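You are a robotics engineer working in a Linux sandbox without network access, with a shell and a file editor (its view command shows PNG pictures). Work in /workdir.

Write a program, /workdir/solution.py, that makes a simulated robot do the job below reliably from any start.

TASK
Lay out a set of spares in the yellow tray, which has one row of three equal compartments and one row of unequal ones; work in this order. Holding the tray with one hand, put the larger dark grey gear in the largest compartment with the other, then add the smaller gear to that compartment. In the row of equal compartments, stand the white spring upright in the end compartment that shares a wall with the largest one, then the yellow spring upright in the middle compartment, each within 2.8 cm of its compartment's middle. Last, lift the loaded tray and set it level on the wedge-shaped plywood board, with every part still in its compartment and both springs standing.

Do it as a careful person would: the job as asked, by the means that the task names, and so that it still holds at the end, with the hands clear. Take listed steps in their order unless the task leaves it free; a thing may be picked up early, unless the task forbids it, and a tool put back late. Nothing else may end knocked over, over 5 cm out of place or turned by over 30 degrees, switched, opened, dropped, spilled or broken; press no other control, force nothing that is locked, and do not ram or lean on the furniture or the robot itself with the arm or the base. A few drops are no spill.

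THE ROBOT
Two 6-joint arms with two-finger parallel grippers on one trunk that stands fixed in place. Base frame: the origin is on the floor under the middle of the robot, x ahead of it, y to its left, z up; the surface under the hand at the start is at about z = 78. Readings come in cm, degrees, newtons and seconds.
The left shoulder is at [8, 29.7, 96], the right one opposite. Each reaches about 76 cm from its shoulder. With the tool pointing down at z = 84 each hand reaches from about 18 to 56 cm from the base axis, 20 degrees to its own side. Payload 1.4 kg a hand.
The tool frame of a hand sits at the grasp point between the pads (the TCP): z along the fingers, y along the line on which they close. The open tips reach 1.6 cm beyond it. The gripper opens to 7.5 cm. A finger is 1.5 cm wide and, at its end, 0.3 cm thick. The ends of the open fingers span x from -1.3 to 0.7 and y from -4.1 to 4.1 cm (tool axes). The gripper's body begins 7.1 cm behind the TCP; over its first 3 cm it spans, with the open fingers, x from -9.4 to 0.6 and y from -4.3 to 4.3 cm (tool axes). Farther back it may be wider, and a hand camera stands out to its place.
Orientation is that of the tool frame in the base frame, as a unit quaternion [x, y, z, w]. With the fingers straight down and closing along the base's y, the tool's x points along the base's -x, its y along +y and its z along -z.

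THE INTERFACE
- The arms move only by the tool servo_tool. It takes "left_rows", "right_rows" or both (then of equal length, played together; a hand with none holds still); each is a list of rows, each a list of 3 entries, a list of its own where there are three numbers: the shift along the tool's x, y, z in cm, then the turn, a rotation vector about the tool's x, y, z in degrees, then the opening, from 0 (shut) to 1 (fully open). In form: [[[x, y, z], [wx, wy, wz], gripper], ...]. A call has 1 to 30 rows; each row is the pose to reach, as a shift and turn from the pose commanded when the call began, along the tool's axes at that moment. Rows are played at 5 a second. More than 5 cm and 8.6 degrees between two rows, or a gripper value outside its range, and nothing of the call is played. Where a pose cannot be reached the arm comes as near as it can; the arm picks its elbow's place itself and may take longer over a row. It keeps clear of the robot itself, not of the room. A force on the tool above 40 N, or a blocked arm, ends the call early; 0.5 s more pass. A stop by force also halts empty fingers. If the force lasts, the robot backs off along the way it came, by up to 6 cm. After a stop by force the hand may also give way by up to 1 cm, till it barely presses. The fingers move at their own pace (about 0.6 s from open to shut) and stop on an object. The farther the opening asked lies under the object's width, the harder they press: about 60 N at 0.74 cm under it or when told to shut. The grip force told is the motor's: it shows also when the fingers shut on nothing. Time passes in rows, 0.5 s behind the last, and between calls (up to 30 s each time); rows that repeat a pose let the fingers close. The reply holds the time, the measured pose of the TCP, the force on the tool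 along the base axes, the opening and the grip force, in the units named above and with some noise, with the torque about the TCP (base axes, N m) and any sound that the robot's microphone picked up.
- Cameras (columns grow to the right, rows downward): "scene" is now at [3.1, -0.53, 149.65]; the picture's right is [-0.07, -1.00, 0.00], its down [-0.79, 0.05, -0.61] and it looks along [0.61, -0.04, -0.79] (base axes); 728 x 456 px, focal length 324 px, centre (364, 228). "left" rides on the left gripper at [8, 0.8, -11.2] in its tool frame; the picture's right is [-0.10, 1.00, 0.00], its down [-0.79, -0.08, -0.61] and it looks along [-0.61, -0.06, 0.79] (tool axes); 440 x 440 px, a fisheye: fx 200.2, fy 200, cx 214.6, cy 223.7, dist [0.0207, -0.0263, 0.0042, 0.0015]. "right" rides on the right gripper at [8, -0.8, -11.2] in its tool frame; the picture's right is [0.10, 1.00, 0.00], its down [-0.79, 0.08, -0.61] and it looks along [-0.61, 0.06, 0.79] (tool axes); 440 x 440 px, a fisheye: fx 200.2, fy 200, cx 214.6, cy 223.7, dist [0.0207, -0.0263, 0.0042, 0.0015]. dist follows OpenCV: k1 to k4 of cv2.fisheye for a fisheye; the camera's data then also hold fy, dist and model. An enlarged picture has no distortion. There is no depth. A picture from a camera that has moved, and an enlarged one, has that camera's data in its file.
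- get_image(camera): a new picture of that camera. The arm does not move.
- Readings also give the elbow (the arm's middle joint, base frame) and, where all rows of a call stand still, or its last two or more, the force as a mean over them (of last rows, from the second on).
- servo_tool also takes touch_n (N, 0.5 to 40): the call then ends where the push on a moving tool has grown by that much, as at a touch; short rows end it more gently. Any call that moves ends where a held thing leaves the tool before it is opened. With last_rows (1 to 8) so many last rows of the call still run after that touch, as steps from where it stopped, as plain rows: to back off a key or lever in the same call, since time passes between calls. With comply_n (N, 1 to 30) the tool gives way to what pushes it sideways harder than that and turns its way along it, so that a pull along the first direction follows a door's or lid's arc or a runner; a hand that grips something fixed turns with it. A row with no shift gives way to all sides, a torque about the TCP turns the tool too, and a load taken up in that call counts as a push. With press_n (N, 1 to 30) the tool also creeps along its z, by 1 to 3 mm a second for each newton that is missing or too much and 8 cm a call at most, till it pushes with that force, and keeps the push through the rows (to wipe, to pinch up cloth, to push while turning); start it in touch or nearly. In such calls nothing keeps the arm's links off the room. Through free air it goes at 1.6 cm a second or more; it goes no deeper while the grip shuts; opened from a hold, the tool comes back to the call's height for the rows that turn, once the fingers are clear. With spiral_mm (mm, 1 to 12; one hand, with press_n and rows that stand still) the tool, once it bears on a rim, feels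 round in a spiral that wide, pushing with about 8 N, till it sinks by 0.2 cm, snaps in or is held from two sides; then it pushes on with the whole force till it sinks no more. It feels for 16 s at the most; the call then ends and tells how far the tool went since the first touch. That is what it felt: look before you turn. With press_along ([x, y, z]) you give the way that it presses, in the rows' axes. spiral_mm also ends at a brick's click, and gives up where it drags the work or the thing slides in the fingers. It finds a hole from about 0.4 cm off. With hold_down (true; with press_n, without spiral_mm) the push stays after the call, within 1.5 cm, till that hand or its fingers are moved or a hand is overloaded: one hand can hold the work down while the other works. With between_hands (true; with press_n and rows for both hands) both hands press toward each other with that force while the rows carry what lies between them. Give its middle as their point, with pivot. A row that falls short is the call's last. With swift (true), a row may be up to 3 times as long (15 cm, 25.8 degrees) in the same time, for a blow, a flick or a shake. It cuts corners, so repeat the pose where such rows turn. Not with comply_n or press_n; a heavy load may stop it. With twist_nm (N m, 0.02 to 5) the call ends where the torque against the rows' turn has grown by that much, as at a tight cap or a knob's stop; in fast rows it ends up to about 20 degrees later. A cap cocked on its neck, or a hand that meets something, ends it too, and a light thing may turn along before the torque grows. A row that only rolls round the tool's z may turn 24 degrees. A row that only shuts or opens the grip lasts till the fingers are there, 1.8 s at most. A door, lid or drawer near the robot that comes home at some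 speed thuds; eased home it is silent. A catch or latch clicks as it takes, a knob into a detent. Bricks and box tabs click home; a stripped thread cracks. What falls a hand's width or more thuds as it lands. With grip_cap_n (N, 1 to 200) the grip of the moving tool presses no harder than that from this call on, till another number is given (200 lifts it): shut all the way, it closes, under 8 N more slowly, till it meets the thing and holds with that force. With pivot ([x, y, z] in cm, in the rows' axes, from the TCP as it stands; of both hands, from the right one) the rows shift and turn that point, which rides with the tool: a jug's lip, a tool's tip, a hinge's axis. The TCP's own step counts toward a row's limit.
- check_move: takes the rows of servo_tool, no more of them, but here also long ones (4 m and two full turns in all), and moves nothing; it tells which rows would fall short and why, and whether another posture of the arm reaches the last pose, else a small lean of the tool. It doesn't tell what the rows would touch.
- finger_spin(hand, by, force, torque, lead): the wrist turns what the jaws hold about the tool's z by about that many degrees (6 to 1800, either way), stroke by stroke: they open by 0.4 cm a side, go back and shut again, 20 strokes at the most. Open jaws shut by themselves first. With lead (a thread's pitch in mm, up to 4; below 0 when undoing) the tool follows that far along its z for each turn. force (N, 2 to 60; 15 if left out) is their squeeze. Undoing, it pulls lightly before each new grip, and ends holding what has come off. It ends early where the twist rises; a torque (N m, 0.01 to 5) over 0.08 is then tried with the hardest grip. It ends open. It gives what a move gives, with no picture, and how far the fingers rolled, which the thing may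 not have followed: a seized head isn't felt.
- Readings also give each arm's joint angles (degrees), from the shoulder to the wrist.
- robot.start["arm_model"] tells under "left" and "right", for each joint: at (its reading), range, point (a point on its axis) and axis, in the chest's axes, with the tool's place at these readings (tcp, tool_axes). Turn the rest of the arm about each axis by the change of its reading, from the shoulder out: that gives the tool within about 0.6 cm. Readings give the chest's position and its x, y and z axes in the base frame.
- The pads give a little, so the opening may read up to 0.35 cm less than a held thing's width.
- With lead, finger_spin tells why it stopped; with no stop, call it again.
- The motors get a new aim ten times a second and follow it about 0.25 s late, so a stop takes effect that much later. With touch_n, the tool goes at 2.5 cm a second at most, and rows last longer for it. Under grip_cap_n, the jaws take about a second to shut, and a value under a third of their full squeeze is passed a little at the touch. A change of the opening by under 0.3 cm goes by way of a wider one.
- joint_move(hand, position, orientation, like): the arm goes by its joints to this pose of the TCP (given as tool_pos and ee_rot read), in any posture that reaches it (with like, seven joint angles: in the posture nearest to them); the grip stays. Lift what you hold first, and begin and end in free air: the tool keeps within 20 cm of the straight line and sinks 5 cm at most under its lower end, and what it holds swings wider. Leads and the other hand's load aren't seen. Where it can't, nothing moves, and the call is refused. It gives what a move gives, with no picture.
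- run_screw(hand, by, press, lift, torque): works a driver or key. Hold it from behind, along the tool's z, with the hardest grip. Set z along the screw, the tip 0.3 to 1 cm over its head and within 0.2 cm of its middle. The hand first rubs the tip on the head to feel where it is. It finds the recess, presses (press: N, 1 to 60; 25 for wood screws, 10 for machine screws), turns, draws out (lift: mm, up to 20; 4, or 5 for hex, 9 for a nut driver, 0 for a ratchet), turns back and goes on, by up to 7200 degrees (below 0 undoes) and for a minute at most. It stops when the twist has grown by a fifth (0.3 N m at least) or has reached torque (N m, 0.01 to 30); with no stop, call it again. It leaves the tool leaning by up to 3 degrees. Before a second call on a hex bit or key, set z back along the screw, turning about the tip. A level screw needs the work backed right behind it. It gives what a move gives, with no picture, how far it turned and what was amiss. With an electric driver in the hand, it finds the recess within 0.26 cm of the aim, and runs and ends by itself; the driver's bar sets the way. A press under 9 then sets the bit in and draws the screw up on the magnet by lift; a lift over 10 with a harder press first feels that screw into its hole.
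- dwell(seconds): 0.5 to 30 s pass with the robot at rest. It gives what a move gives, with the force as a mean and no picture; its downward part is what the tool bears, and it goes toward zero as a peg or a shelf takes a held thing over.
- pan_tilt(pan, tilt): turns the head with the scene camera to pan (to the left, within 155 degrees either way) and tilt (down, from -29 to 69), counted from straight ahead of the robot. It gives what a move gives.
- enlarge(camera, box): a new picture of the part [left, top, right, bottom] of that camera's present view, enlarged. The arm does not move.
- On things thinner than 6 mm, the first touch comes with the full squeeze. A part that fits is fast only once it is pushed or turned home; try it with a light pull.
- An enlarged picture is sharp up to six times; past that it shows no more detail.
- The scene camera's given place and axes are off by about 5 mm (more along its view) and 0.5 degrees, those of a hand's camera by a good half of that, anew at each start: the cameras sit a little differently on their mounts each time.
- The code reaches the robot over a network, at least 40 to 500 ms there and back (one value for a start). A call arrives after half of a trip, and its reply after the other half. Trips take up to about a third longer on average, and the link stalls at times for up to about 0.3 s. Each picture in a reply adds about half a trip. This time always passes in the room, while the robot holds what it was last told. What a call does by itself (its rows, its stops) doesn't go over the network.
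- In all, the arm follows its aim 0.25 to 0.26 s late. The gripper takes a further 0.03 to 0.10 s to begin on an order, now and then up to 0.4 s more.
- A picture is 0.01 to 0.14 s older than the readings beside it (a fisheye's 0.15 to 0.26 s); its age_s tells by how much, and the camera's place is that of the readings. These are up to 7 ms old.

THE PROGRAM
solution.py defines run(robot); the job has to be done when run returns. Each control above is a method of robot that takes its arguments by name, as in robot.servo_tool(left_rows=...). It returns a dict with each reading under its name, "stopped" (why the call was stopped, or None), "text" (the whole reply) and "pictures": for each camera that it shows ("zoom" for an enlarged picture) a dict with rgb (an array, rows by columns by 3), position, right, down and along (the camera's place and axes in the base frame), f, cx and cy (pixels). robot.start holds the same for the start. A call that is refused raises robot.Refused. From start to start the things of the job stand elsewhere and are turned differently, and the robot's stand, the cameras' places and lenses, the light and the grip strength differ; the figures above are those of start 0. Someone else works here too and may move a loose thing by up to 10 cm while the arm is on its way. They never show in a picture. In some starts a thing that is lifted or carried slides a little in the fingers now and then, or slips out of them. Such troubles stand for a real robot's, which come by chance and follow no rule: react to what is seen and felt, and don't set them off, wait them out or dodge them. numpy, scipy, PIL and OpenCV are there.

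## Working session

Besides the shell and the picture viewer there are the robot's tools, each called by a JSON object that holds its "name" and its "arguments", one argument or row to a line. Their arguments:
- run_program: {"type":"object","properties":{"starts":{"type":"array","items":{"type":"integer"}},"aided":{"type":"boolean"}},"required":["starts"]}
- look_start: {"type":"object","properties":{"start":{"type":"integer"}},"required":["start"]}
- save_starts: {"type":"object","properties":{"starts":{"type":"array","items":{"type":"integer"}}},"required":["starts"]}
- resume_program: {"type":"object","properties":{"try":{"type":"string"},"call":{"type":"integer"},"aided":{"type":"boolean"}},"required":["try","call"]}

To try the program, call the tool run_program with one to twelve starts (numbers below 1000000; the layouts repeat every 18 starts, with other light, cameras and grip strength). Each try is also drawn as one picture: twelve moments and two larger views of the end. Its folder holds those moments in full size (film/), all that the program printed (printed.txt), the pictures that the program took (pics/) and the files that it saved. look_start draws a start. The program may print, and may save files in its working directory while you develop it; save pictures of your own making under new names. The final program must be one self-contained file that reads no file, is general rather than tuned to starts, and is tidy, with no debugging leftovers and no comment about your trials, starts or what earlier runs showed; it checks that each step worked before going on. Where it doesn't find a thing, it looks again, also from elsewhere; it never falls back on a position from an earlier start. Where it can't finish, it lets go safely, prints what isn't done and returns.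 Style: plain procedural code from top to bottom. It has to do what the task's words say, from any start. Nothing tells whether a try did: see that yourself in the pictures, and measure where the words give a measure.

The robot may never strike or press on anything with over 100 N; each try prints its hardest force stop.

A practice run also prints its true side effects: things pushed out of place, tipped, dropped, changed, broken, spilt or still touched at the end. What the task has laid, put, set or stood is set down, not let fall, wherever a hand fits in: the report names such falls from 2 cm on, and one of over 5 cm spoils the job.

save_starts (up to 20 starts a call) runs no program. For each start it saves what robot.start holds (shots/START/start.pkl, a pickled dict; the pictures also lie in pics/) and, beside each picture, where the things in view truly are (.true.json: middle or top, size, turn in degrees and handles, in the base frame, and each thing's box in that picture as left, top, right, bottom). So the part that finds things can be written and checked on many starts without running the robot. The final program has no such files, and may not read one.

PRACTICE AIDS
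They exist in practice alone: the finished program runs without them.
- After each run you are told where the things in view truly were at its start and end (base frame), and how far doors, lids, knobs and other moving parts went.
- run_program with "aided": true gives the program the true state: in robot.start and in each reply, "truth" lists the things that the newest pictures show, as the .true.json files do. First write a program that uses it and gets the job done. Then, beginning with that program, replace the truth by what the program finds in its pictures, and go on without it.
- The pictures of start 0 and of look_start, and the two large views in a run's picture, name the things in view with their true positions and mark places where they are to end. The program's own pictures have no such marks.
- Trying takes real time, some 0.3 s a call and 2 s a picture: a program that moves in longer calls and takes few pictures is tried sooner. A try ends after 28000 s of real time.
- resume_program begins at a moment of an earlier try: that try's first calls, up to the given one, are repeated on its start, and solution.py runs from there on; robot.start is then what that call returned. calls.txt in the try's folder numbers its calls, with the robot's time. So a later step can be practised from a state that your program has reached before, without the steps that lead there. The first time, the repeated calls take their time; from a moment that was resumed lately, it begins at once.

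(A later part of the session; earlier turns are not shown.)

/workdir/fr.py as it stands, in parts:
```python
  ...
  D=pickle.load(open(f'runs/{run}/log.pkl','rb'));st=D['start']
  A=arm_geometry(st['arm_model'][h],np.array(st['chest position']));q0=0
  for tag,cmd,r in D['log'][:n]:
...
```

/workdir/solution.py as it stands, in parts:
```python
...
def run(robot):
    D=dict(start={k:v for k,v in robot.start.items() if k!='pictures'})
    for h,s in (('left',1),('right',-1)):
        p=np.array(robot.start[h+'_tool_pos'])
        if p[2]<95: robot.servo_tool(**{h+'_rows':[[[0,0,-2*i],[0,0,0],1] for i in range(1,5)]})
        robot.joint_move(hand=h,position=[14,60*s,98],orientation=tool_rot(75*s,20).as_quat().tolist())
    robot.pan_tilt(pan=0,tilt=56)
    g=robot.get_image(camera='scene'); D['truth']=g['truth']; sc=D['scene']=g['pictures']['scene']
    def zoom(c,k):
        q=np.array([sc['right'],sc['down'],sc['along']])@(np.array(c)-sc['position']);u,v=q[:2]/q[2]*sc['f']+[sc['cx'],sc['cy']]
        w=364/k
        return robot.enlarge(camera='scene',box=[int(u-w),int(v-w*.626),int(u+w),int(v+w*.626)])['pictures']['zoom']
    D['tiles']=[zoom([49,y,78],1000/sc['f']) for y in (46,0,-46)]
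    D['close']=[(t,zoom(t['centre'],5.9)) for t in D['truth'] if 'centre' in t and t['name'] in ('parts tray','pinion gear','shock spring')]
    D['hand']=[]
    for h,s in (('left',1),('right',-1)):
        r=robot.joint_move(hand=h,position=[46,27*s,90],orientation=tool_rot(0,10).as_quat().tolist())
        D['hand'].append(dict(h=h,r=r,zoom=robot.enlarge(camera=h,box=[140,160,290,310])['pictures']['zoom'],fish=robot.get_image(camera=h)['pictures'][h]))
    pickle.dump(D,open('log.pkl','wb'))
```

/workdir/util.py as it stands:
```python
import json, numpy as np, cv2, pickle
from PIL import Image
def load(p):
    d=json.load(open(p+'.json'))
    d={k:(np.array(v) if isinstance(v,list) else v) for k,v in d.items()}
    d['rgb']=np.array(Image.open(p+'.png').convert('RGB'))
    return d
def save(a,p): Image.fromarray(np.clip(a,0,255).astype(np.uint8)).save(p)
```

View /workdir/v/a.png

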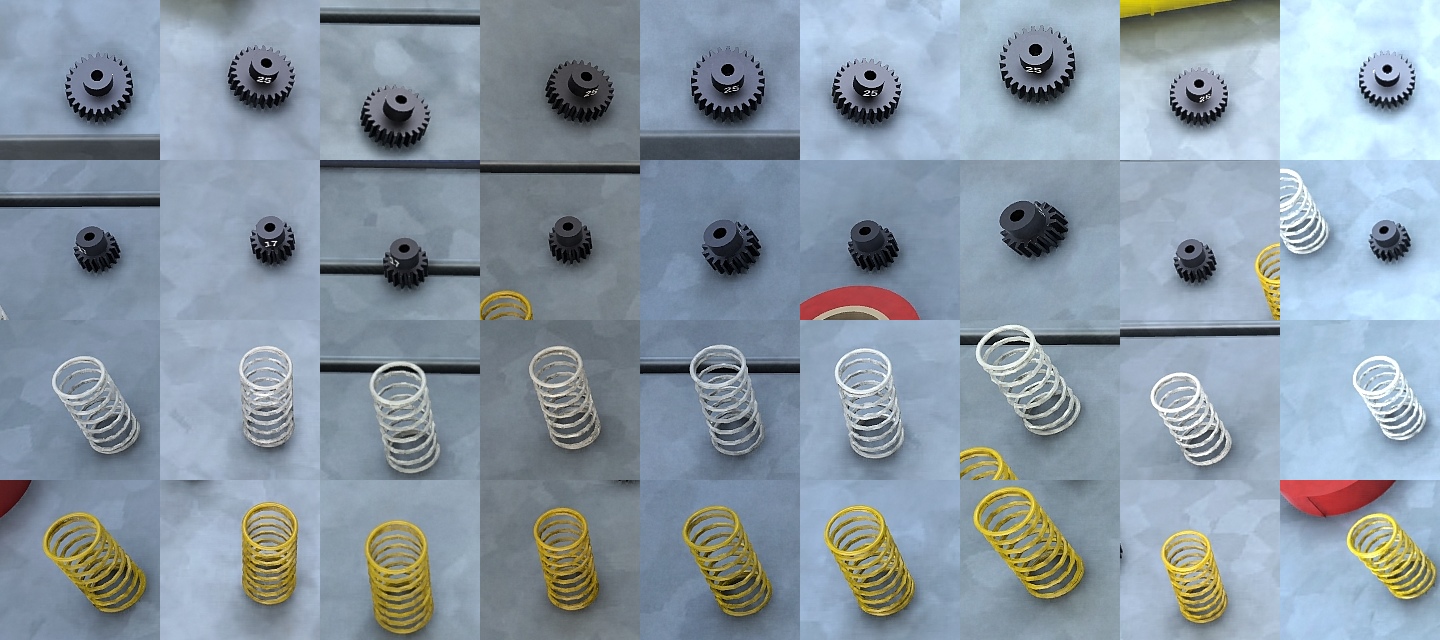

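```bash
mkdir -p /workdir/src; cd /workdir; cat > src/a_base.py <<'E'
"""Lay out two gears and two springs in the yellow tray and set the tray on the plywood board.

The head camera maps the bench from above. Each hand camera is matched to the mottled pattern of that map,
which tells where the fingers truly are. Lengths are in cm, angles in degrees, poses are 4 x 4 matrices.
"""
import cv2
import numpy as np
from scipy import ndimage
from scipy.optimize import least_squares
from scipy.spatial.transform import Rotation

BENCH = 78.0
SIDE = {"left": 1, "right": -1}
FULL_OPEN = 7.5

# The tray's frame: x along its length toward the largest compartment, y toward the equal row, z up from its foot.
TRAY_HALF = np.array([8.0, 6.4])
TRAY_HEIGHT, TRAY_FLOOR, TRAY_CORNER = 3.1, 0.25, 0.8
CROSS_WALLS = [((2.6, 0), (2.6, 6.3)), ((-2.6, 0), (-2.6, 6.3)), ((0.1, -6.3), (0.1, 0)), ((-4.6, -6.3), (-4.6, 0))]
LONG_WALLS = [((-7.9, y), (7.9, y)) for y in (-6.3, 0, 6.3)]
END_WALLS = [((x, -6.3), (x, 6.3)) for x in (-7.9, 7.9)]
WALLS = np.array(CROSS_WALLS + LONG_WALLS + END_WALLS, float)
BOARD_THICKNESS = 0.8

# rings: (radius, height over the middle) of the circles that bound a part; cell: two corners of its compartment.
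PARTS = {
    "larger gear": dict(colour="dark", radius=1.33, height=1.5, cell=((0.2, -6.2), (7.8, -0.1)),
                        rings=((1.33, -0.75), (1.33, -0.1), (0.65, 0.75))),
    "smaller gear": dict(colour="dark", radius=0.94, height=1.5, cell=((0.2, -6.2), (7.8, -0.1)),
                         rings=((0.94, -0.75), (0.94, -0.1), (0.65, 0.75))),
    "white spring": dict(colour="white", radius=1.05, height=4.5, cell=((2.7, 0.1), (7.8, 6.2)),
                         rings=((1.05, -2.25), (1.05, 2.25))),
    "yellow spring": dict(colour="yellow", radius=1.05, height=4.5, cell=((-2.5, 0.1), (2.5, 6.2)),
                          rings=((1.05, -2.25), (1.05, 2.25))),
}
GEARS = ("larger gear", "smaller gear")
SPRINGS = ("white spring", "yellow spring")

# A finger in the tool's axes: z, x of its slanted edge, x of its straight edge, thickness.
FINGER = np.array([(1.6, -0.6, 0.6, 0.3), (0.0, -1.6, 0.6, 0.6), (-2.0, -3.4, 0.6, 1.3),
                   (-4.2, -5.4, 0.6, 1.9), (-5.8, -9.4, 0.6, 2.3)])


class Trouble(Exception):
    """The job cannot go on."""


# ---------------------------------------------------------------- geometry

def turn(vector):
    return Rotation.from_rotvec(vector, degrees=True).as_matrix()


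def turn_vector(matrix):
    return Rotation.from_matrix(matrix).as_rotvec(degrees=True)


def wrap(angle):
    return (angle + 180) % 360 - 180


def norm(vectors):
    return np.linalg.norm(vectors, axis=-1)


def frame(position, rotation=np.eye(3)):
    pose = np.eye(4)
    pose[:3, :3], pose[:3, 3] = rotation, position
    return pose


def level_frame(x, y, yaw, z=BENCH):
    c, s = np.cos(np.radians(yaw)), np.sin(np.radians(yaw))
    return np.array([[c, -s, 0, x], [s, c, 0, y], [0, 0, 1, z], [0, 0, 0, 1]])


def yaw_of(pose):
    return np.degrees(np.arctan2(-pose[0, 1], pose[1, 1]))


def apply(pose, points):
    return np.asarray(points) @ pose[:3, :3].T + pose[:3, 3]


def shifted(pose, by):
    return frame(pose[:3, 3] + by, pose[:3, :3])


def raised(pose, by):
    return shifted(pose, [0, 0, by])


def nudge(change, pivot):
    """The rigid motion that turns by change[3:] about the pivot and then shifts by change[:3]."""
    rotation = turn(change[3:])
    return frame(pivot + change[:3] - rotation @ pivot, rotation)


def between(start, end, shares):
    poses = np.tile(np.eye(4), (len(shares), 1, 1))
    poses[:, :3, :3] = start[:3, :3] @ turn(np.outer(shares, turn_vector(start[:3, :3].T @ end[:3, :3])))
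    poses[:, :3, 3] = start[:3, 3] + np.outer(shares, end[:3, 3] - start[:3, 3])
    return poses


def lattice(*axes):
    return np.stack(np.meshgrid(*axes, indexing="ij"), -1).reshape(-1, len(axes))


def span(reach, step):
    count = int(round(reach / step))
    return np.arange(-count, count + 1) * step


def part_points(name, count=24):
    a = np.linspace(0, 2 * np.pi, count, endpoint=False)
    return np.vstack([np.stack([r * np.cos(a), r * np.sin(a), np.full(count, z)], 1) for r, z in PARTS[name]["rings"]])


def finger_corners(width, side, sections=FINGER):
    return np.array([(x, side * (width / 2 + t), z) for z, x0, x1, thick in sections
                     for x in (x0, x1) for t in (0, thick)])


def tray_rim(step):
    """Points round the tray's foot, with their outward normals."""
    inner = TRAY_HALF - TRAY_CORNER
    points, normals = [], []
    for axis in (0, 1):
        for side in (-1, 1):
            for along in np.linspace(-inner[1 - axis], inner[1 - axis], int(2 * inner[1 - axis] / step) + 1):
                points.append(np.roll([side * TRAY_HALF[axis], along], axis))
                normals.append(np.roll([side, 0.0], axis))
    for corner in lattice((-1, 1), (-1, 1)):
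        normals.append(corner / np.sqrt(2))
        points.append(corner * inner + TRAY_CORNER * normals[-1])
    return np.pad(points, ((0, 0), (0, 1))), np.pad(normals, ((0, 0), (0, 1)))


def outside_tray(tray, points):
    """How far points lie outside the tray's footprint; below zero inside."""
    over = abs(apply(np.linalg.inv(tray), points)[..., :2]) - (TRAY_HALF - TRAY_CORNER)
    return norm(np.maximum(over, 0)) + np.minimum(over.max(-1), 0) - TRAY_CORNER
E
cat > src/b_vision.py <<'E'


# ---------------------------------------------------------------- pictures

def picture_from(reply, key):
    picture = dict(reply["pictures"][key])
    axes = Rotation.from_matrix(np.array([picture["right"], picture["down"], picture["along"]]).T)
    picture["pose"] = frame(picture["position"], axes.as_matrix())
    picture["clear"] = np.ones(picture["rgb"].shape[:2], np.uint8)
    return picture


def reposed(picture, motion):
    return dict(picture, pose=motion @ picture["pose"])


def project(picture, points):
    seen = (points - picture["pose"][:3, 3]) @ picture["pose"][:3, :3]
    if picture.get("model") == "fisheye":
        off = np.hypot(seen[..., 0], seen[..., 1]) + 1e-9
        angle = np.arctan2(off, seen[..., 2])
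        scale = angle * np.polyval(np.r_[picture["dist"][::-1], 1], np.minimum(angle, 1.3) ** 2) / off
    else:
        scale = 1 / np.maximum(seen[..., 2], 0.1)
    focal = np.array([picture["f"], picture.get("fy", picture["f"])])
    return seen[..., :2] * scale[..., None] * focal + [picture["cx"] - 0.5, picture["cy"] - 0.5]


def sample(image, pixels):
    pixels = pixels.astype(np.float32)
    return cv2.remap(image, pixels[..., 0], pixels[..., 1], cv2.INTER_LINEAR)


def pixels_per_cm(picture, point):
    return picture["f"] / max((point - picture["pose"][:3, 3]) @ picture["pose"][:3, 2], 5)


def blur(image, sigma):
    return cv2.GaussianBlur(image.astype(np.float32), (0, 0), sigma)


def morph(image, operation, size):
    size = int(size) // 2 * 2 + 1
    image = image.astype(np.uint8) if image.dtype == bool else image
    return cv2.morphologyEx(image, operation, cv2.getStructuringElement(cv2.MORPH_ELLIPSE, (size, size)))


def yellowness(rgb):
    rgb = rgb.astype(np.float32)
    return (np.minimum(rgb[..., 0], rgb[..., 1]) - rgb[..., 2]) / (rgb.max(-1) + 12)


def blobs(mask):
    """The connected pieces of a mask, largest first."""
    _, labels, stats, _ = cv2.connectedComponentsWithStats(mask.astype(np.uint8))
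    return [labels == i + 1 for i in np.argsort(-stats[1:, cv2.CC_STAT_AREA])[:6]]


def outline(picture, points, count=56):
    """Evenly spread points on the outline that a convex body shows, with their outward normals in the picture."""
    pixels = project(picture, points)
    order = cv2.convexHull(pixels.astype(np.float32), returnPoints=False)[:, 0]
    order = np.r_[order, order[0]]
    sides = np.diff(pixels[order], axis=0)
    ends = np.r_[0, np.cumsum(norm(sides))]
    at = (np.arange(count) + 0.5) / count * ends[-1]
    along = sides[np.searchsorted(ends, at) - 1]
    spread = np.stack([np.interp(at, ends, points[order, k]) for k in range(3)], 1)
    return spread, along[:, ::-1] * [1, -1] / norm(along)[:, None]


def outline_scores(picture, layers, points, normals, shifts, gap):
    """For each shift of an outline, the share of it across which one of the layers falls off outward."""
    pixels = project(picture, points + shifts[:, None])
    inner, outer = pixels - gap * normals, pixels + gap * normals
    fall = np.max([sample(layer, inner) - sample(layer, outer) for layer in layers], 0)
    shown = sample(picture["clear"], inner) * sample(picture["clear"], outer)
    return (np.tanh(fall) * shown).sum(1) / np.maximum(shown.sum(1), 0.4 * len(points))


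# ---------------------------------------------------------------- the bench from above

MAP_SCALE = 6
MAP_X, MAP_Y = np.arange(24, 82, 1 / MAP_SCALE), np.arange(-76, 76, 1 / MAP_SCALE)
MAP = lattice(MAP_X, MAP_Y, [BENCH]).reshape(len(MAP_X), len(MAP_Y), 3)


def from_above(picture, grid):
    """The picture laid on a level grid of points, and where it covers them."""
    size = grid.shape[1::-1]
    pixels = cv2.resize(project(picture, grid).astype(np.float32), None, fx=2, fy=2)
    rgb = cv2.resize(sample(picture["rgb"], pixels).astype(np.float32), size, interpolation=cv2.INTER_AREA)
    return rgb, cv2.resize(sample(picture["clear"].astype(np.float32), pixels), size) > 0.999


def mosaic(pictures, height=0.0):
    rgb, covered = np.zeros(MAP.shape, np.float32), np.zeros(MAP.shape[:2], bool)
    for picture in pictures:
        part, shown = from_above(picture, MAP + [0, 0, height])
        rgb[shown] = part[shown]
        covered |= shown
    return rgb, covered


def on_map(layer, points):
    rows = np.clip(((points[..., 0] - MAP_X[0]) * MAP_SCALE + 0.5).astype(int), 0, len(MAP_X) - 1)
    columns = np.clip(((points[..., 1] - MAP_Y[0]) * MAP_SCALE + 0.5).astype(int), 0, len(MAP_Y) - 1)
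    return layer[rows, columns]


def distance_from(mask):
    """Each map cell's distance from the mask; below zero inside it."""
    return (ndimage.distance_transform_edt(~mask) - ndimage.distance_transform_edt(mask)) / MAP_SCALE


def mottle(rgb, shown):
    """The faint pattern of the bench top, evened out, and where it shows."""
    light = np.log(rgb.mean(-1) + 8)
    calm = morph(blur(light, 0.8), cv2.MORPH_GRADIENT, 3) < 0.14
    mask = morph(shown & calm & (yellowness(rgb) < 0.1) & (rgb.mean(-1) > 35), cv2.MORPH_ERODE, 5).astype(np.float32)

    def mean(image, sigma):
        return blur(image * mask, sigma) / (blur(mask, sigma) + 1e-5)

    pattern = mean(light, 0.8) - mean(light, 2.5)
    pattern -= mean(pattern, 2.5)
    pattern /= np.sqrt(mean(pattern ** 2, 4) + 1e-6)
    return np.clip(pattern, -2, 2) * mask, mask


def bench_layout(rgb, covered):
    """The x of the bench's front edge, and the map cells that show something other than its bare top."""
    light = np.log(blur(rgb.mean(-1), 0.7) + 8)
    middle = abs(MAP_Y) < 45
    usable = morph(covered, cv2.MORPH_ERODE, 9)[:, middle]
    rise = np.median((np.roll(light, -2, 0) - np.roll(light, 2, 0))[:, middle] * usable, 1)
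    level = np.median(light[:, middle], 1)
    lasting = np.minimum(rise, np.roll(level, -6) - np.roll(level, 6)) * (MAP_X < 52)
    steps = np.flatnonzero((lasting > min(0.08, 0.5 * lasting.max())) & (rise == ndimage.maximum_filter1d(rise, 7)))
    edge = MAP_X[steps[-1]] if len(steps) else MAP_X[0]
    top = covered & (MAP[..., 0] > edge + 0.5)
    near = top & (MAP[..., 0] < edge + 25)
    tint = rgb / (rgb.mean(-1, keepdims=True) + 8)
    odd = (norm(tint - np.median(tint[near], 0)) > 0.22) | (light < np.median(light[near]) - 0.7)
    return edge, morph(ndimage.binary_fill_holes(morph(odd & top, cv2.MORPH_OPEN, 5)), cv2.MORPH_OPEN, 7) > 0


def find_board(pictures):
    """The corners of the plywood board, or None."""
    rgb, covered = mosaic(pictures, BOARD_THICKNESS)
    tint = rgb / (rgb.mean(-1, keepdims=True) + 8)
    tint -= np.median(tint[covered], 0)
    warm, red = tint[..., 0] - tint[..., 2], tint[..., 0] - tint[..., 1]
    wood = covered & (warm > 0.25) & (red > 0.27 * warm) & (red < 0.72 * warm) & (yellowness(rgb) < 0.4)
    for blob in blobs(morph(wood, cv2.MORPH_OPEN, 5)):
        hull = cv2.convexHull(MAP[blob][:, :2].astype(np.float32))
        area = blob.sum() / MAP_SCALE ** 2
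        if 120 < area < 260 and area > 0.9 * cv2.contourArea(hull):
            return cv2.approxPolyDP(hull, 0.25, True)[:, 0].astype(float)
    return None


# ---------------------------------------------------------------- the tray

def tray_edges(picture, tray, reach):
    """Points of the tray's outline, the pixels within reach where the yellow really ends, and the normals there."""
    points, normals = tray_rim(0.4)
    facing = ((apply(np.linalg.inv(tray), picture["pose"][:3, 3]) - points) * normals).sum(1)
    points[facing < 0, 2] = TRAY_HEIGHT
    pixels = project(picture, apply(tray, points))
    along = project(picture, apply(tray, points + 0.05 * np.cross([0, 0, 1], normals))) - pixels
    across = along[:, ::-1] * [-1, 1] / (norm(along)[:, None] + 1e-9)
    steps = span(reach * pixels_per_cm(picture, tray[:3, 3]) + 3, 0.5)
    strips = pixels[:, None] + steps[:, None] * across[:, None]
    rgb = sample(blur(picture["rgb"], 0.7), strips)
    chroma = rgb[..., :2].mean(-1) - rgb[..., 2]
    fall = chroma[:, 4:-8] - chroma[:, 8:-4]
    inside, outside = rgb[:, :-12], rgb[:, 12:]
    plain = (yellowness(inside) > 0.3) & (yellowness(outside) < np.minimum(0.33, yellowness(inside) - 0.2))
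    fall = fall * (plain & (outside.max(-1) > 45) & (sample(picture["clear"], strips)[:, 12:] > 0))
    weight = np.maximum(fall - 0.6 * fall.max(1, keepdims=True), 0)
    weight *= abs(np.arange(fall.shape[1]) - fall.argmax(1)[:, None]) < 5
    found = fall.max(1) > 10
    offset = (weight * steps[6:-6]).sum(1) / (weight.sum(1) + 1e-9)
    return points[found], (pixels + offset[:, None] * across)[found], across[found]


def fit_tray(picture, tray, reaches=(1.5, 0.6, 0.25), free=(0, 1, 5), slack=(5, 5, 20)):
    """Move the tray by the free ones of its six freedoms till it fits; also gives the share of outline that does."""
    scale, guess = pixels_per_cm(picture, tray[:3, 3]), tray
    spread = np.eye(6)[list(free)]
    change, share = np.zeros(len(free)), 0.0
    for reach in reaches:
        points, pixels, across = tray_edges(picture, tray, reach)
        if len(points) < 12:
            return guess, 0.0

        def misfit(trial):
            moved = project(picture, apply(nudge(trial @ spread, guess[:3, 3]) @ guess, points))
            return np.r_[((moved - pixels) * across).sum(1) / scale, 0.06 * trial / slack]

        fit = least_squares(misfit, change, loss="cauchy", f_scale=reach / 4)
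        change, share = fit.x, (abs(fit.fun[:len(points)]) < 0.1).sum() / len(tray_rim(0.4)[0])
        tray = nudge(change @ spread, guess[:3, 3]) @ guess
    return tray, share


def cross_wall_contrast(picture, tray):
    """How clearly the bright top edges of the cross walls show where this pose of the tray puts them."""
    light, total = np.log(blur(picture["rgb"][..., 1], 0.6) + 8), 0.0
    for (x, y0), (_, y1) in CROSS_WALLS:
        points = lattice(x + span(0.5, 0.05), np.linspace(y0 + 0.8, y1 - 0.8, 16), [TRAY_HEIGHT - 0.1])
        profile = np.median(sample(light, project(picture, apply(tray, points)).reshape(-1, 16, 2)), 1)
        total += (profile[4:-4] - np.maximum(profile[:-8], profile[8:])).max()
    return total


def find_tray(pictures, height=0.0):
    """The pose of the tray, standing level at this height over the bench, or None."""
    rgb, _ = mosaic(pictures, height + TRAY_HEIGHT / 2)
    mask = morph(morph(yellowness(rgb) > 0.4, cv2.MORPH_CLOSE, 3), cv2.MORPH_OPEN, 2.6 * MAP_SCALE)
    for blob in blobs(mask):
        if blob.sum() / MAP_SCALE ** 2 < 90:
            break
        (x, y), _, yaw = cv2.minAreaRect(MAP[blob][:, :2].astype(np.float32))
        picture = best_picture(pictures, np.array([x, y, BENCH]))
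        fits = [fit_tray(picture, level_frame(x, y, yaw + by, BENCH + height), (2.5, 1.2, 0.6, 0.25)) for by in (0, 90)]
        tray, share = max(fits, key=lambda fit: fit[1])
        if share > 0.35:
            return max((tray, tray @ level_frame(0, 0, 180, 0)), key=lambda pose: cross_wall_contrast(picture, pose))
    return None


def best_picture(pictures, point):
    """The picture in which the point lies farthest from the border."""
    def room(picture):
        pixel = project(picture, point)
        return min(pixel.min(), (picture["rgb"].shape[1::-1] - pixel).min())
    return max(pictures, key=room)


def head_correction(picture, tray):
    """The motion of the head camera, in its own axes, that makes the tray stand level on the bench."""
    seen, share = fit_tray(picture, tray, (0.6, 0.3, 0.25), range(6), (5, 5, 1.5, 0.7, 0.7, 20))
    if share < 0.6:
        return np.eye(4)
    motion = level_frame(*seen[:2, 3], yaw_of(seen)) @ np.linalg.inv(seen)
    camera = motion @ picture["pose"]
    camera[:2, 3] = picture["pose"][:2, 3]
    return np.linalg.inv(picture["pose"]) @ camera


# ---------------------------------------------------------------- gears and springs

def colour_layers(rgb, colour, scale):
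    """Layers that are high on a part of this colour, with the gaps between its teeth or coils filled."""
    rgb = blur(rgb, max(0.5, 0.025 * scale))
    if colour == "dark":
        return [morph(-np.log(rgb.max(-1) + 10) / 0.35, cv2.MORPH_CLOSE, 0.4 * scale)]
    if colour == "white":
        layers = [np.log(rgb.min(-1) + 20) / 0.15]
    else:
        yellow = np.clip(yellowness(rgb) / 0.4, 0, 1)
        orange = np.clip((rgb[..., 0] - rgb[..., 1]) / (rgb[..., 0] + rgb[..., 1] + 20), 0, 0.1)
        layers = [2.5 * yellow, yellow * orange / 0.025]
    return [morph(layer, cv2.MORPH_CLOSE, 0.8 * scale) for layer in layers]


def fit_part(picture, name, poses, reach):
    """Slide each of the poses level, by up to reach, till the part's outline fits; gives the best and its score."""
    scale = pixels_per_cm(picture, poses[0][:3, 3])
    layers = colour_layers(picture["rgb"], PARTS[name]["colour"], scale)
    fits = [(pose, 0.0) for pose in poses]
    for reach, step, gap in ((reach, 0.2, 0.22), (0.24, 0.04, 0.1)):
        soft = [blur(layer, 0.45 * gap * scale) for layer in layers]
        shifts = lattice(span(reach, step), span(reach, step), [0])
        tried = []
        for pose, _ in fits:
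            points, normals = outline(picture, apply(pose, part_points(name)))
            scores = outline_scores(picture, soft, points, normals, shifts, max(gap * scale, 1.4))
            tried.append((shifted(pose, shifts[scores.argmax()]), float(scores.max())))
        fits = sorted(tried, key=lambda fit: -fit[1])[:4]
    return fits[0]


def standing(name, x, y, floor=BENCH):
    return level_frame(x, y, 0, floor + PARTS[name]["height"] / 2)


def lying(name, x, y, yaw, floor=BENCH):
    return level_frame(x, y, yaw, floor + PARTS[name]["radius"]) @ frame([0, 0, 0], turn([0, 90, 0]))


def likely_places(pictures, name, allowed):
    """The places where a patch of the part's colour stands out most from all that is round it."""
    rgb, covered = mosaic(pictures, PARTS[name]["height"] / 2)
    layer = colour_layers(rgb, PARTS[name]["colour"], 1.4 * MAP_SCALE)[0]
    layer = morph(morph(layer, cv2.MORPH_OPEN, 1.2 * MAP_SCALE), cv2.MORPH_TOPHAT, 4 * MAP_SCALE)
    layer = blur(layer, 0.7 * MAP_SCALE) * (allowed & (morph(covered, cv2.MORPH_ERODE, 3 * MAP_SCALE) > 0))
    peaks = (layer == morph(layer, cv2.MORPH_DILATE, 3 * MAP_SCALE)) & (layer > 0.25)
    return MAP[peaks][np.argsort(-layer[peaks])[:6], :2]


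# ---------------------------------------------------------------- the hands, by sight

def mask_hand(picture, tool, width):
    """Mark the pixels that a gripper at this pose hides."""
    bodies = [finger_corners(width, side, FINGER[i:i + 2]) for side in (-1, 1) for i in range(len(FINGER) - 1)]
    bodies += [lattice((-9.6, 0.6), np.linspace(-1, 1, 7) * max(4.6, width / 2 + 2.4), (-9.2, -5.8)),
               lattice((-7.5, -1.3), (-3.1, 0, 3.1), (-26, -16, -9))]
    for body in bodies:
        pixels = np.clip(project(picture, apply(tool, body)), -5000, 5000)
        hull = cv2.convexHull(pixels.round().astype(np.int32))
        cv2.fillConvexPoly(picture["clear"], hull, 0)
        cv2.polylines(picture["clear"], [hull], True, 0, max(2, int(0.25 * pixels_per_cm(picture, tool[:3, 3]))))


def fingertip_offset(picture, tool, width):
    """How far the fingertips show from where the hand camera's data put them, in the tool's axes, and a score."""
    scale = pixels_per_cm(picture, tool[:3, 3])
    edges = [outline(picture, apply(tool, finger_corners(width, side, FINGER[:2])), 70) for side in (-1, 1)]
    points, normals = (np.vstack(part) for part in zip(*edges))
    front = apply(np.linalg.inv(tool), points)[:, 2] > 0.15
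    dark = -np.log(picture["rgb"].max(-1) + 10.0) / 0.7
    offset, score = np.zeros(3), 0.0
    for reach, step, gap in ((0.96, 0.12, 0.16), (0.24, 0.03, 0.06)):
        shifts = offset + lattice(span(reach, step), span(reach, step), span(reach, step))
        scores = outline_scores(picture, [blur(dark, 0.5 * gap * scale)], points[front], normals[front],
                                shifts @ tool[:3, :3].T, gap * scale)
        offset, score = shifts[scores.argmax()], scores.max()
    return offset, score


def match_patches(picture, bench_pattern, bench_mask, reach):
    """Patches of the bench in a hand picture: where its pose puts them and where they lie on the map."""
    camera, half = picture["pose"][:3, 3], 12
    sight = min(2.4 * (camera[2] - BENCH) + 6, 34)
    rows, columns = (np.flatnonzero(abs(axis - at) < sight + 4) for axis, at in zip((MAP_X, MAP_Y), camera))
    if min(len(rows), len(columns)) < 4 * half:
        return np.zeros((0, 3)), np.zeros((0, 3))
    grid = MAP[np.ix_(rows, columns)]
    rgb, shown = from_above(picture, grid)
    pattern, mask = mottle(rgb, shown & (norm(grid[..., :2] - camera[:2]) < sight))
    known = np.pad(bench_pattern, reach)[rows[0]:, columns[0]:]
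    box = (2 * half + 1,) * 2
    usable = (cv2.blur(mask, box) > 0.55) & (cv2.blur(bench_mask[np.ix_(rows, columns)], box) > 0.4)
    placed, mapped = [], []
    for i, j in lattice(range(half, len(rows) - half, 10), range(half, len(columns) - half, 10)):
        if not usable[i, j]:
            continue
        match = cv2.matchTemplate(known[i - half:i + half + 2 * reach + 1, j - half:j + half + 2 * reach + 1],
                                  pattern[i - half:i + half + 1, j - half:j + half + 1], cv2.TM_CCORR_NORMED)
        a, b = np.unravel_index(match.argmax(), match.shape)
        if 0 < a < 2 * reach and 0 < b < 2 * reach and 0.27 < match[a, b] < 0.999:
            fine = [0.5 * (m[0] - m[2]) / (m[0] + m[2] - 2 * m[1] - 1e-9)
                    for m in (match[a - 1:a + 2, b], match[a, b - 1:b + 2])]
            placed.append(grid[i, j])
            mapped.append(grid[i, j] + np.array([a + fine[0] - reach, b + fine[1] - reach, 0]) / MAP_SCALE)
    return np.reshape(placed, (-1, 3)), np.reshape(mapped, (-1, 3))


def camera_change(camera, placed, mapped, tolerance):
    """The small motion of a camera that brings most patches to their places on the map, and how many."""
    def landing(change):
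        eye, rays = camera + change[:3], (placed - camera) @ turn(change[3:]).T
        return (eye + rays * (BENCH - eye[2]) / rays[:, 2:] - mapped)[:, :2]

    prior = np.diag(0.03 / np.array([1, 1, 1, 3, 3, 3]))
    start = landing(np.zeros(6))
    slopes = np.stack([(landing(0.01 * unit) - start) / 0.01 for unit in np.eye(6)], -1)
    draws = np.random.default_rng(0).integers(len(placed), size=(600, 3))
    rows, misses = slopes[draws].reshape(-1, 6, 6), start[draws].reshape(-1, 6, 1)
    across = rows.transpose(0, 2, 1)
    changes = -np.linalg.solve(across @ rows + 9 * prior @ prior, across @ misses)[..., 0]
    agreeing = norm(start + np.einsum("nij,kj->kni", slopes, changes)) < tolerance
    best = agreeing.sum(1).argmax()
    change, good = changes[best], agreeing[best]
    for _ in range(2):
        change = least_squares(lambda trial: np.r_[landing(trial)[good].ravel(), prior @ trial], change,
                               loss="soft_l1", f_scale=0.06).x
        good = norm(landing(change)) < tolerance
    return change, int(good.sum())


def register(picture, bench_pattern, bench_mask):
    """The motion that takes a hand picture's pose to its true one, or None if the bench's pattern isn't found."""
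    for reaches in ((9, 4, 3), (22, 12, 6, 3)):
        motion, count = np.eye(4), 0
        for reach in reaches:
            moved = reposed(picture, motion)
            placed, mapped = match_patches(moved, bench_pattern, bench_mask, reach)
            if len(placed) < 8:
                count = 0
                break
            change, count = camera_change(moved["pose"][:3, 3], placed, mapped, 0.3 if reach > 4 else 0.17)
            motion = nudge(change, moved["pose"][:3, 3]) @ motion
        if count >= max(25, 0.6 * len(placed)):
            return motion
    return None
E
cat > tv.py <<'E'
import pickle,sys,time
exec(open('src/a_base.py').read()+open('src/b_vision.py').read())
np.set_printoptions(precision=2,suppress=True,linewidth=200)
P=lambda p:picture_from({'pictures':{'a':p}},'a')
offs=[]
for s in range(9):
    D=pickle.load(open(f'runs/006_start{s}/log.pkl','rb'));t0=time.time()
    tiles=[P(t) for t in D['tiles']]
    tray=find_tray(tiles)
    tt,cl=[(t,P(p)) for t,p in D['close'] if t['name']=='parts tray'][0]
    C=head_correction(cl,tray)
    e0=tray[:2,3]-tt['centre'][:2]
    for t in tiles+[cl]: t['pose']=t['pose']@C
    tray,share=fit_tray(cl,find_tray(tiles))
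    e=tray[:2,3]-tt['centre'][:2]
    rgb,cov=mosaic(tiles);edge,odd=bench_layout(rgb,cov);b=find_board(tiles)
    print(s,'tray',e0,e,round(wrap(yaw_of(tray)-tt['yaw']),1),round(share,2),'C',C[:3,3],turn_vector(C[:3,:3]),'edge',round(edge,1),'board',len(b),round(cv2.contourArea(b.astype('f4'))))
    A=[tray[:2,3]];B=[tt['centre'][:2]];sc=[]
    for name in PARTS:
        pl=likely_places(tiles,name,(MAP[...,0]>edge+.5)&(outside_tray(tray,MAP)>0.5))
        f=sorted([fit_part(best_picture(tiles,np.r_[p,BENCH]),name,[standing(name,*p)],1.2) for p in pl],key=lambda f:-f[1])
        tr=min([t for t,p in D['close'] if name.split()[1] in t['name']],key=lambda t:norm(t['centre']-f[0][0][:3,3]))
        A.append(f[0][0][:2,3]);B.append(tr['centre'][:2]);sc.append((tr['size'][0],round(f[0][1],2),round(f[1][1],2) if len(f)>1 else 0))
    a=np.array(A)@[1,1j];bb=np.array(B)@[1,1j];k=np.polyfit(bb,a,1);print('    scale %.3f'%abs(k[0]),'res',abs(a-np.polyval(k,bb)),sc,round(time.time()-t0,1))
    T,M=mottle(rgb,cov&(MAP[...,0]>edge+.5))
    for l in D['hand']:
        h=l['h'];tool=frame(l['r'][h+'_tool_pos'],Rotation.from_quat(l['r'][h+'_ee_rot']).as_matrix())
        o,c=fingertip_offset(P(l['zoom']),tool,7.49);offs.append(o)
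        f=P(l['fish']);f['pose'][:3,3]-=tool[:3,:3]@o;mask_hand(f,tool,7.49);t0=time.time();m=register(f,T,M)
        print('    ',h[0],o,round(c,2),None if m is None else ((m@tool)[:3,3]-tool[:3,3]-np.r_[e,0],turn_vector(m[:3,:3])),round(time.time()-t0,2))
print(np.mean(offs,0),np.std(offs,0))
E
python3 tv.py
```

```text
0 tray [ 0.28 -0.42] [2.44 0.9 ] 0.0 0.89 C [0.   0.63 0.93] [ 1.55 -0.87  0.58] edge 34.2 board 6 183
    scale 1.519 res [27.94 36.88 20.85 71.25 32.66] [(1.9, 0.64, 0.55), (2.7, 0.75, 0.57), (2.4, 0.37, 0.35), (2.4, 0.97, 0.34)] 1.7
     l [0.15 0.03 0.  ] 0.7 (array([-0.82, -0.33,  0.5 ]), array([ 0.27, -1.31, -2.91])) 0.37
     r [0.12 0.12 0.09] 0.85 (array([-1.12, -0.12, -0.31]), array([ 2.68,  1.48, -3.  ])) 0.4
1 tray [ 0.83 -1.02] [ 4.26 -2.53] 0.7 0.95 C [-0.    1.07  1.58] [ 2.42  0.92 -0.62] edge 40.7 board 7 203
    scale 1.079 res [21.86 12.26 12.38 33.94 35.62] [(2.7, 0.61, 0.59), (2.7, 0.72, 0.58), (2.4, 0.46, 0.37), (2.4, 0.95, 0.32)] 1.7
     l [-0.12 -0.06 -0.03] 0.84 (array([-1.61, -0.35, -0.41]), array([-0.36, -3.75, -0.98])) 0.81
     r [0.18 0.21 0.06] 0.86 (array([-1.15,  0.21,  0.37]), array([-1.16, -0.12,  1.81])) 0.71
2 tray [-0.41  0.31] [ 4.19 -0.68] -0.5 0.92 C [0.   0.91 1.34] [ 3.38  0.51 -0.34] edge 41.2 board 8 205
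    scale 1.055 res [22.65 16.87 10.21 50.15 24.74] [(1.9, 0.56, 0.54), (1.9, 0.84, 0.75), (2.4, 0.42, 0.34), (2.4, 0.96, 0.26)] 1.6
     l [ 0.06 -0.06 -0.15] 0.84 (array([-0.62,  0.09, -0.32]), array([0.62, 1.42, 1.77])) 0.88
     r [ 0.03 -0.09 -0.36] 0.81 (array([-0.86,  0.31,  0.08]), array([-2.52, -1.02,  0.58])) 0.68
3 tray [ 0.29 -0.59] [ 2.11 -2.23] -0.4 0.94 C [0.   0.8  1.18] [ 1.49  1.13 -0.77] edge 38.7 board 9 219
    scale 0.496 res [13.38 31.3  10.94 55.46 15.95] [(1.9, 0.59, 0.57), (1.9, 0.96, 0.73), (2.4, 0.45, 0.38), (2.4, 0.98, 0.34)] 1.9
     l [-0.03  0.3  -0.27] 0.79 (array([-1.08,  0.3 ,  0.19]), array([-3.16, -2.94,  0.67])) 0.93
     r [-0.18 -0.27 -0.06] 0.77 (array([-0.88, -0.07,  1.05]), array([-2.27, -3.94,  4.69])) 0.8
4 tray [ 0.49 -0.11] [1.11 0.62] -0.4 0.86 C [-0.   -0.77 -1.14] [-0.05 -0.3   0.2 ] edge 38.2 board 6 197
    scale 2.446 res [29.65  5.33  8.55 40.93 22.23] [(1.9, 0.64, 0.62), (1.9, 0.89, 0.77), (2.4, 0.35, 0.23), (2.4, 0.93, 0.3)] 1.9
     l [-0.06  0.27  0.3 ] 0.84 (array([-0.53,  0.02,  0.53]), array([1.33, 0.26, 1.52])) 0.34
     r [-0.33  0.06  0.21] 0.9 (array([-0.61, -0.91,  0.86]), array([-0.09, -1.63,  1.16])) 0.39
5 tray [0.42 0.39] [2.09 0.37] -0.5 0.98 C [ 0.   -0.9  -1.33] [ 0.43  0.07 -0.04] edge 44.0 board 7 201
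    scale 1.523 res [29.67  8.94  6.83 44.22 15.37] [(2.7, 0.93, 0.87), (1.9, 0.98, 0.93), (2.4, 0.37, 0.35), (2.4, 0.95, 0.14)] 1.8
     l [-0.03 -0.03 -0.45] 0.81 (array([-0.81,  0.72,  0.64]), array([-0.18,  0.23, -0.62])) 0.32
     r [ 0.09 -0.09  0.15] 0.87 (array([-0.94, -0.54,  0.31]), array([0.71, 4.4 , 3.84])) 0.28
6 tray [1.24 0.68] [3.17 1.7 ] 0.8 0.91 C [-0.    1.55  2.3 ] [ 2.01 -0.92  0.62] edge 35.2 board 7 189
    scale 0.935 res [3.67 7.4  3.39 0.8  5.82] [(1.9, 0.68, 0.55), (1.9, 0.97, 0.74), (2.4, 0.94, 0.41), (2.4, 0.96, 0.34)] 1.7
     l [ 0.24 -0.06 -0.48] 0.8 (array([-0.91, -0.27,  0.26]), array([ 1.32, -0.83, -0.45])) 0.78
     r [-0.21  0.09 -0.15] 0.86 (array([-0.99,  0.27, -0.24]), array([ 0.29, -0.07,  2.28])) 0.94
7 tray [-0.19  0.46] [3.79 2.01] 0.3 0.96 C [0.   1.79 2.65] [ 3.38 -1.11  0.78] edge 35.3 board 7 182
    scale 1.900 res [30.32 32.31 18.92 57.91 17.89] [(1.9, 0.62, 0.51), (2.7, 0.72, 0.57), (2.4, 0.39, 0.34), (2.4, 0.96, 0.36)] 1.8
     l [ 0.12  0.12 -0.33] 0.83 (array([-1.43, -0.36,  0.31]), array([ 0.46, -2.  , -0.45])) 0.93
     r [-0.27  0.03 -0.03] 0.82 (array([-1.06,  0.29, -0.11]), array([ 0.72, -5.16, -0.13])) 0.87
8 tray [ 0.71 -1.25] [2.13 0.01] -0.1 0.99 C [ 0.   -0.48 -0.72] [ 0.52 -0.71  0.48] edge 33.8 board 7 189
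    scale 1.388 res [43.12 11.02  9.89 54.87 34.42] [(2.7, 0.67, 0.66), (2.7, 0.7, 0.65), (2.4, 0.37, 0.32), (2.4, 0.9, 0.24)] 1.7
     l [-0.06  0.18 -0.3 ] 0.75 (array([-0.69,  0.38,  0.61]), array([ 0.98,  0.99, -1.89])) 0.4
     r [-0.03 -0.12 -0.18] 0.8 (array([-1.01, -0.44,  0.65]), array([-1.01, -3.11,  2.36])) 0.4
[-0.02  0.04 -0.11] [0.15 0.14 0.22]
```

```bash
cd /workdir; cat > tv2.py <<'E'
import pickle,sys,time
exec(open('src/a_base.py').read()+open('src/b_vision.py').read())
from util import save
np.set_printoptions(precision=2,suppress=True,linewidth=200)
P=lambda p:picture_from({'pictures':{'a':p}},'a')
data=[]
for s in range(9):
    D=pickle.load(open(f'runs/006_start{s}/log.pkl','rb'))
    tiles=[P(t) for t in D['tiles']]
    tt,cl=[(t,P(p)) for t,p in D['close'] if t['name']=='parts tray'][0]
    tray,share=fit_tray(cl,find_tray(tiles))
    pts,px,ac=tray_edges(cl,tray,.3)
    r=((px-project(cl,apply(tray,pts)))*ac).sum(1)/pixels_per_cm(cl,tray[:3,3])
    out=[]
    for ax in (0,1):
        for sd in (-1,1):
            m=abs(pts[:,ax]-sd*TRAY_HALF[ax])<.01
            if m.sum()>5: out.append('%s%+d %s %.2f sl %.2f sd %.2f'%('xy'[ax],sd,'top' if pts[m,2].mean()>1 else 'bot',np.median(r[m]),np.polyfit(pts[m,1-ax],r[m],1)[0]*14,r[m].std()))
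    print(s,' | '.join(out))
    if s==0:
        rgb,cov=mosaic(tiles,1);L=[]
        for c in ('dark','white'):
            layer = colour_layers(rgb, c, 1.4 * MAP_SCALE)[0]
            L.append(morph(morph(layer, cv2.MORPH_OPEN, 1.2 * MAP_SCALE), cv2.MORPH_TOPHAT, 4 * MAP_SCALE)*80)
        save(np.vstack(L),'v/a.png')
E
python3 tv2.py
```

```text
0 x-1 top -0.29 sl 0.01 sd 0.00 | x+1 bot -0.03 sl -0.13 sd 0.07 | y-1 bot -0.04 sl -0.08 sd 0.04 | y+1 top -0.08 sl 0.04 sd 0.02
1 x-1 bot -0.02 sl -0.14 sd 0.05 | x+1 top -0.19 sl 0.03 sd 0.02 | y-1 top -0.30 sl 0.00 sd 0.00 | y+1 bot -0.01 sl 0.02 sd 0.03
2 x+1 top 0.00 sl 0.04 sd 0.01 | y-1 top -0.02 sl -0.01 sd 0.02 | y+1 top -0.23 sl 0.02 sd 0.01
3 x-1 top -0.02 sl -0.04 sd 0.01 | x+1 bot -0.02 sl -0.00 sd 0.02 | y-1 bot -0.02 sl 0.00 sd 0.03 | y+1 top -0.18 sl -0.04 sd 0.02
4 x-1 bot -0.31 sl -0.01 sd 0.01 | x+1 top -0.01 sl -0.01 sd 0.00 | y-1 top -0.01 sl 0.01 sd 0.00 | y+1 bot -0.26 sl -0.01 sd 0.01
5 x-1 bot 0.00 sl -0.01 sd 0.03 | x+1 top -0.31 sl -0.00 sd 0.00 | y-1 top -0.30 sl 0.00 sd 0.00 | y+1 bot -0.01 sl 0.01 sd 0.02
6 x-1 bot -0.02 sl 0.00 sd 0.01 | x+1 top -0.13 sl 0.00 sd 0.01 | y-1 top 0.12 sl 0.03 sd 0.01 | y+1 top 0.03 sl -0.04 sd 0.01
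7 x-1 bot -0.02 sl 0.10 sd 0.05 | x+1 top -0.03 sl 0.00 sd 0.02 | y-1 bot -0.01 sl -0.01 sd 0.03 | y+1 top -0.29 sl 0.00 sd 0.00
8 x-1 top -0.28 sl 0.01 sd 0.00 | x+1 bot -0.01 sl -0.05 sd 0.02 | y-1 bot -0.01 sl 0.02 sd 0.02 | y+1 top -0.24 sl -0.02 sd 0.01
```

View /workdir/v/a.png

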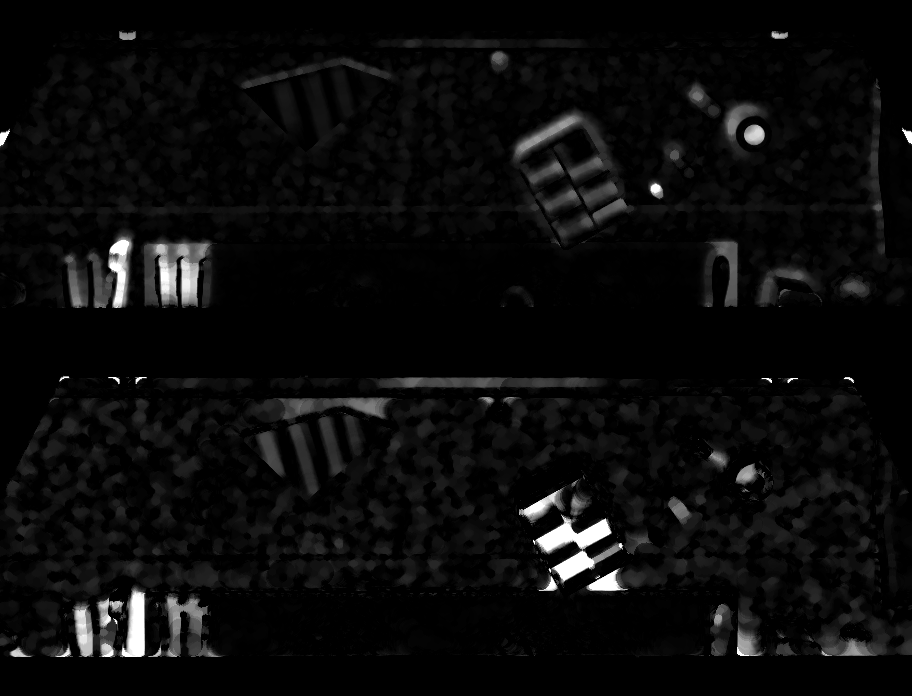

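```bash
cd /workdir; python3 - <<'E'
import re
s=open('src/b_vision.py').read()
s=s.replace('''    facing = ((apply(np.linalg.inv(tray), picture["pose"][:3, 3]) - points) * normals).sum(1)
    points[facing < 0, 2] = TRAY_HEIGHT
''','''    foot, top = points - TRAY_TAPER * normals, points + [0, 0, TRAY_HEIGHT]
    eye = apply(np.linalg.inv(tray), picture["pose"][:3, 3])
    facing = ((eye - top) * (normals - [0, 0, TRAY_TAPER / TRAY_HEIGHT])).sum(1) > 0
    points = np.where(facing[:, None], foot, top)
''')
a=s.index('def likely_places');b=s.index('# ---------------------------------------------------------------- the hands, by sight')
s=s[:a]+'''def likely_places(pictures, name, allowed):
    """The places where a patch of the part's colour stands out most from all that is round it."""
    rgb, covered = mosaic(pictures, PARTS[name]["height"] / 2)
    layer = blur(colour_layers(rgb, PARTS[name]["colour"], 1.4 * MAP_SCALE)[0], 0.45 * MAP_SCALE)
    radius = (2.3 if name in GEARS else 3.3) * MAP_SCALE
    around = [np.roll(layer, (round(radius * np.cos(a)), round(radius * np.sin(a))), (0, 1))
              for a in np.linspace(0, 2 * np.pi, 12, endpoint=False)]
    rise = (layer - np.sort(around, 0)[-3]) * (allowed & (morph(covered, cv2.MORPH_ERODE, 3 * MAP_SCALE) > 0))
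    peaks = (rise == morph(rise, cv2.MORPH_DILATE, 3 * MAP_SCALE)) & (rise > 0.3)
    return MAP[peaks][np.argsort(-rise[peaks])[:6], :2]


'''+s[b:]
open('src/b_vision.py','w').write(s)
s=open('src/a_base.py').read()
s=s.replace("TRAY_HEIGHT, TRAY_FLOOR, TRAY_CORNER = 3.1, 0.25, 0.8","TRAY_HEIGHT, TRAY_FLOOR, TRAY_CORNER, TRAY_TAPER = 3.1, 0.25, 0.8, 0.3")
open('src/a_base.py','w').write(s)
E
cat > tv3.py <<'E'
import pickle,sys,time
exec(open('src/a_base.py').read()+open('src/b_vision.py').read())
np.set_printoptions(precision=2,suppress=True,linewidth=200)
P=lambda p:picture_from({'pictures':{'a':p}},'a')
data=[]
for s in range(9):
    D=pickle.load(open(f'runs/006_start{s}/log.pkl','rb'))
    tiles=[P(t) for t in D['tiles']]
    tt,cl=[(t,P(p)) for t,p in D['close'] if t['name']=='parts tray'][0]
    tray,share=fit_tray(cl,find_tray(tiles))
    pts,px,ac=tray_edges(cl,tray,.6)
    rgb,cov=mosaic(tiles);edge,odd=bench_layout(rgb,cov)
    big=morph(odd,cv2.MORPH_OPEN,4*MAP_SCALE)>0
    obs=[];sc=[]
    for name in PARTS:
        pl=likely_places(tiles,name,(MAP[...,0]>edge+.5)&~big)
        f=sorted([fit_part(best_picture(tiles,np.r_[p,BENCH]),name,[standing(name,*p)],1.6) for p in pl],key=lambda f:-f[1])
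        tr,pic=min([(t,p) for t,p in D['close'] if name.split()[1] in t['name']],key=lambda t:norm(t[0]['centre']-f[0][0][:3,3]))
        g=fit_part(P(pic),name,[f[0][0]],.6)
        obs.append((np.r_[tr['centre'][:2],g[0][2,3]],project(cl,g[0][:3,3])));sc.append((tr['size'][0],round(f[0][1],2),round(g[1],2),round(f[1][1],2) if len(f)>1 else 0))
    print(s,round(edge,1),sc)
    data.append((cl,tt,tray,pts,px,ac,obs))
pickle.dump(data,open('v/geo.pkl','wb'))
def res(x):
    hx,hy,H,tp=x[:4];bias=x[4:8];r=[(x[:3]-[8,6.4,3.1])/.03,bias/.15]
    for k,(cl,tt,tray,pts,px,ac,obs) in enumerate(data):
        c=x[8+9*k:17+9*k];p=reposed(cl,nudge(c[:6],cl['pose'][:3,3]));T=level_frame(tt['centre'][0]+c[6],tt['centre'][1]+c[7],tt['yaw']+c[8])
        top=pts[:,2]>1;q=pts.copy();q[top,2]=H;use=np.zeros(len(q),bool)
        for ax,h in ((0,hx),(1,hy)):
            m=abs(abs(pts[:,ax])-(TRAY_HALF[ax]-TRAY_TAPER*~top))<.01;q[m,ax]=np.sign(q[m,ax])*(h-tp*~top[m]);use|=m
        sc=pixels_per_cm(cl,T[:3,3])
        r+=[(((project(p,apply(T,q))-px)*ac).sum(1)/sc/.08)[use],c/[.5,.5,.7,.5,.5,.5,.04,.04,.3]]
        r+=[(project(p,a+[0,0,bias[i]])-b)/sc/.05 for i,(a,b) in enumerate(obs)]
    return np.concatenate(r)
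o=least_squares(res,np.r_[8,6.4,3.1,.3,np.zeros(4+81)],loss='soft_l1');print(o.x[:8].round(3).tolist(),o.fun.std());print(o.x[8:].reshape(9,9))
E
python3 tv3.py
```

```text
0 32.5 [(2.7, 0.56, 0.0, 0.46), (1.9, 0.95, 0.96, 0.76), (2.4, 0.95, 0.94, 0.39), (2.4, 0.98, 0.98, 0.43)]
1 37.8 [(2.7, 0.86, 0.89, 0.59), (1.9, 0.87, 0.88, 0.71), (2.4, 0.63, 0.68, 0.41), (2.4, 0.97, 0.99, 0)]
2 36.7 [(2.7, 0.8, 0.85, 0.52), (1.9, 0.84, 0.87, 0.71), (2.4, 0.88, 0.93, 0.33), (2.4, 0.97, 0.98, 0.16)]
3 37.2 [(2.7, 0.95, 0.95, 0.56), (1.9, 0.96, 0.96, 0.73), (2.4, 0.94, 0.91, 0.5), (2.4, 0.98, 0.99, 0)]
4 37.5 [(2.7, 0.61, 0.0, 0.46), (1.9, 0.88, 0.89, 0.77), (2.4, 0.85, 0.92, 0.36), (2.4, 0.95, 0.98, 0)]
5 42.3 [(2.7, 0.88, 0.91, 0.48), (1.9, 0.97, 0.97, 0.63), (2.4, 0.91, 0.91, 0.32), (2.4, 0.97, 0.98, 0)]
6 33.5 [(2.7, 0.84, 0.88, 0.57), (1.9, 0.98, 0.98, 0.76), (2.4, 0.95, 0.92, 0.43), (2.4, 0.96, 0.98, 0.61)]
7 32.0 [(2.7, 0.8, 0.86, 0.52), (1.9, 0.93, 0.94, 0.73), (2.4, 0.95, 0.97, 0.38), (2.4, 0.97, 0.99, 0.37)]
8 32.7 [(2.7, 0.78, 0.84, 0.67), (1.9, 0.89, 0.92, 0.7), (2.4, 0.91, 0.94, 0.39), (2.4, 0.95, 0.96, 0.42)]
[7.998, 6.401, 2.804, 0.247, -0.086, -0.25, -0.151, -0.197] 47.267093608584254
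[[-0.92  1.39 -0.54  0.1  -0.34 -1.01 -0.27  0.   -0.78]
 [-0.74  0.85  0.33  0.27 -0.02 -0.16  0.01 -0.    0.23]
 [-0.56 -0.04  0.54 -0.39 -0.53  0.51  0.02 -0.    0.16]
 [ 0.44  0.3  -1.51 -0.12 -0.26  0.3   0.01 -0.01 -0.39]
 [-0.36 -0.09 -0.76  0.53 -0.18 -0.3  -0.16  0.1  -0.68]
 [-0.42 -0.3  -0.06 -0.27 -0.24  0.05  0.02  0.01 -0.31]
 [-0.25 -0.07 -0.78  0.08  0.35 -0.33  0.01  0.01  0.25]
 [ 0.33 -0.15 -0.39  0.3  -0.2  -0.62  0.01  0.    0.09]
 [-0.36  0.37 -0.44  0.53 -0.13  0.26  0.    0.02  0.22]]
```

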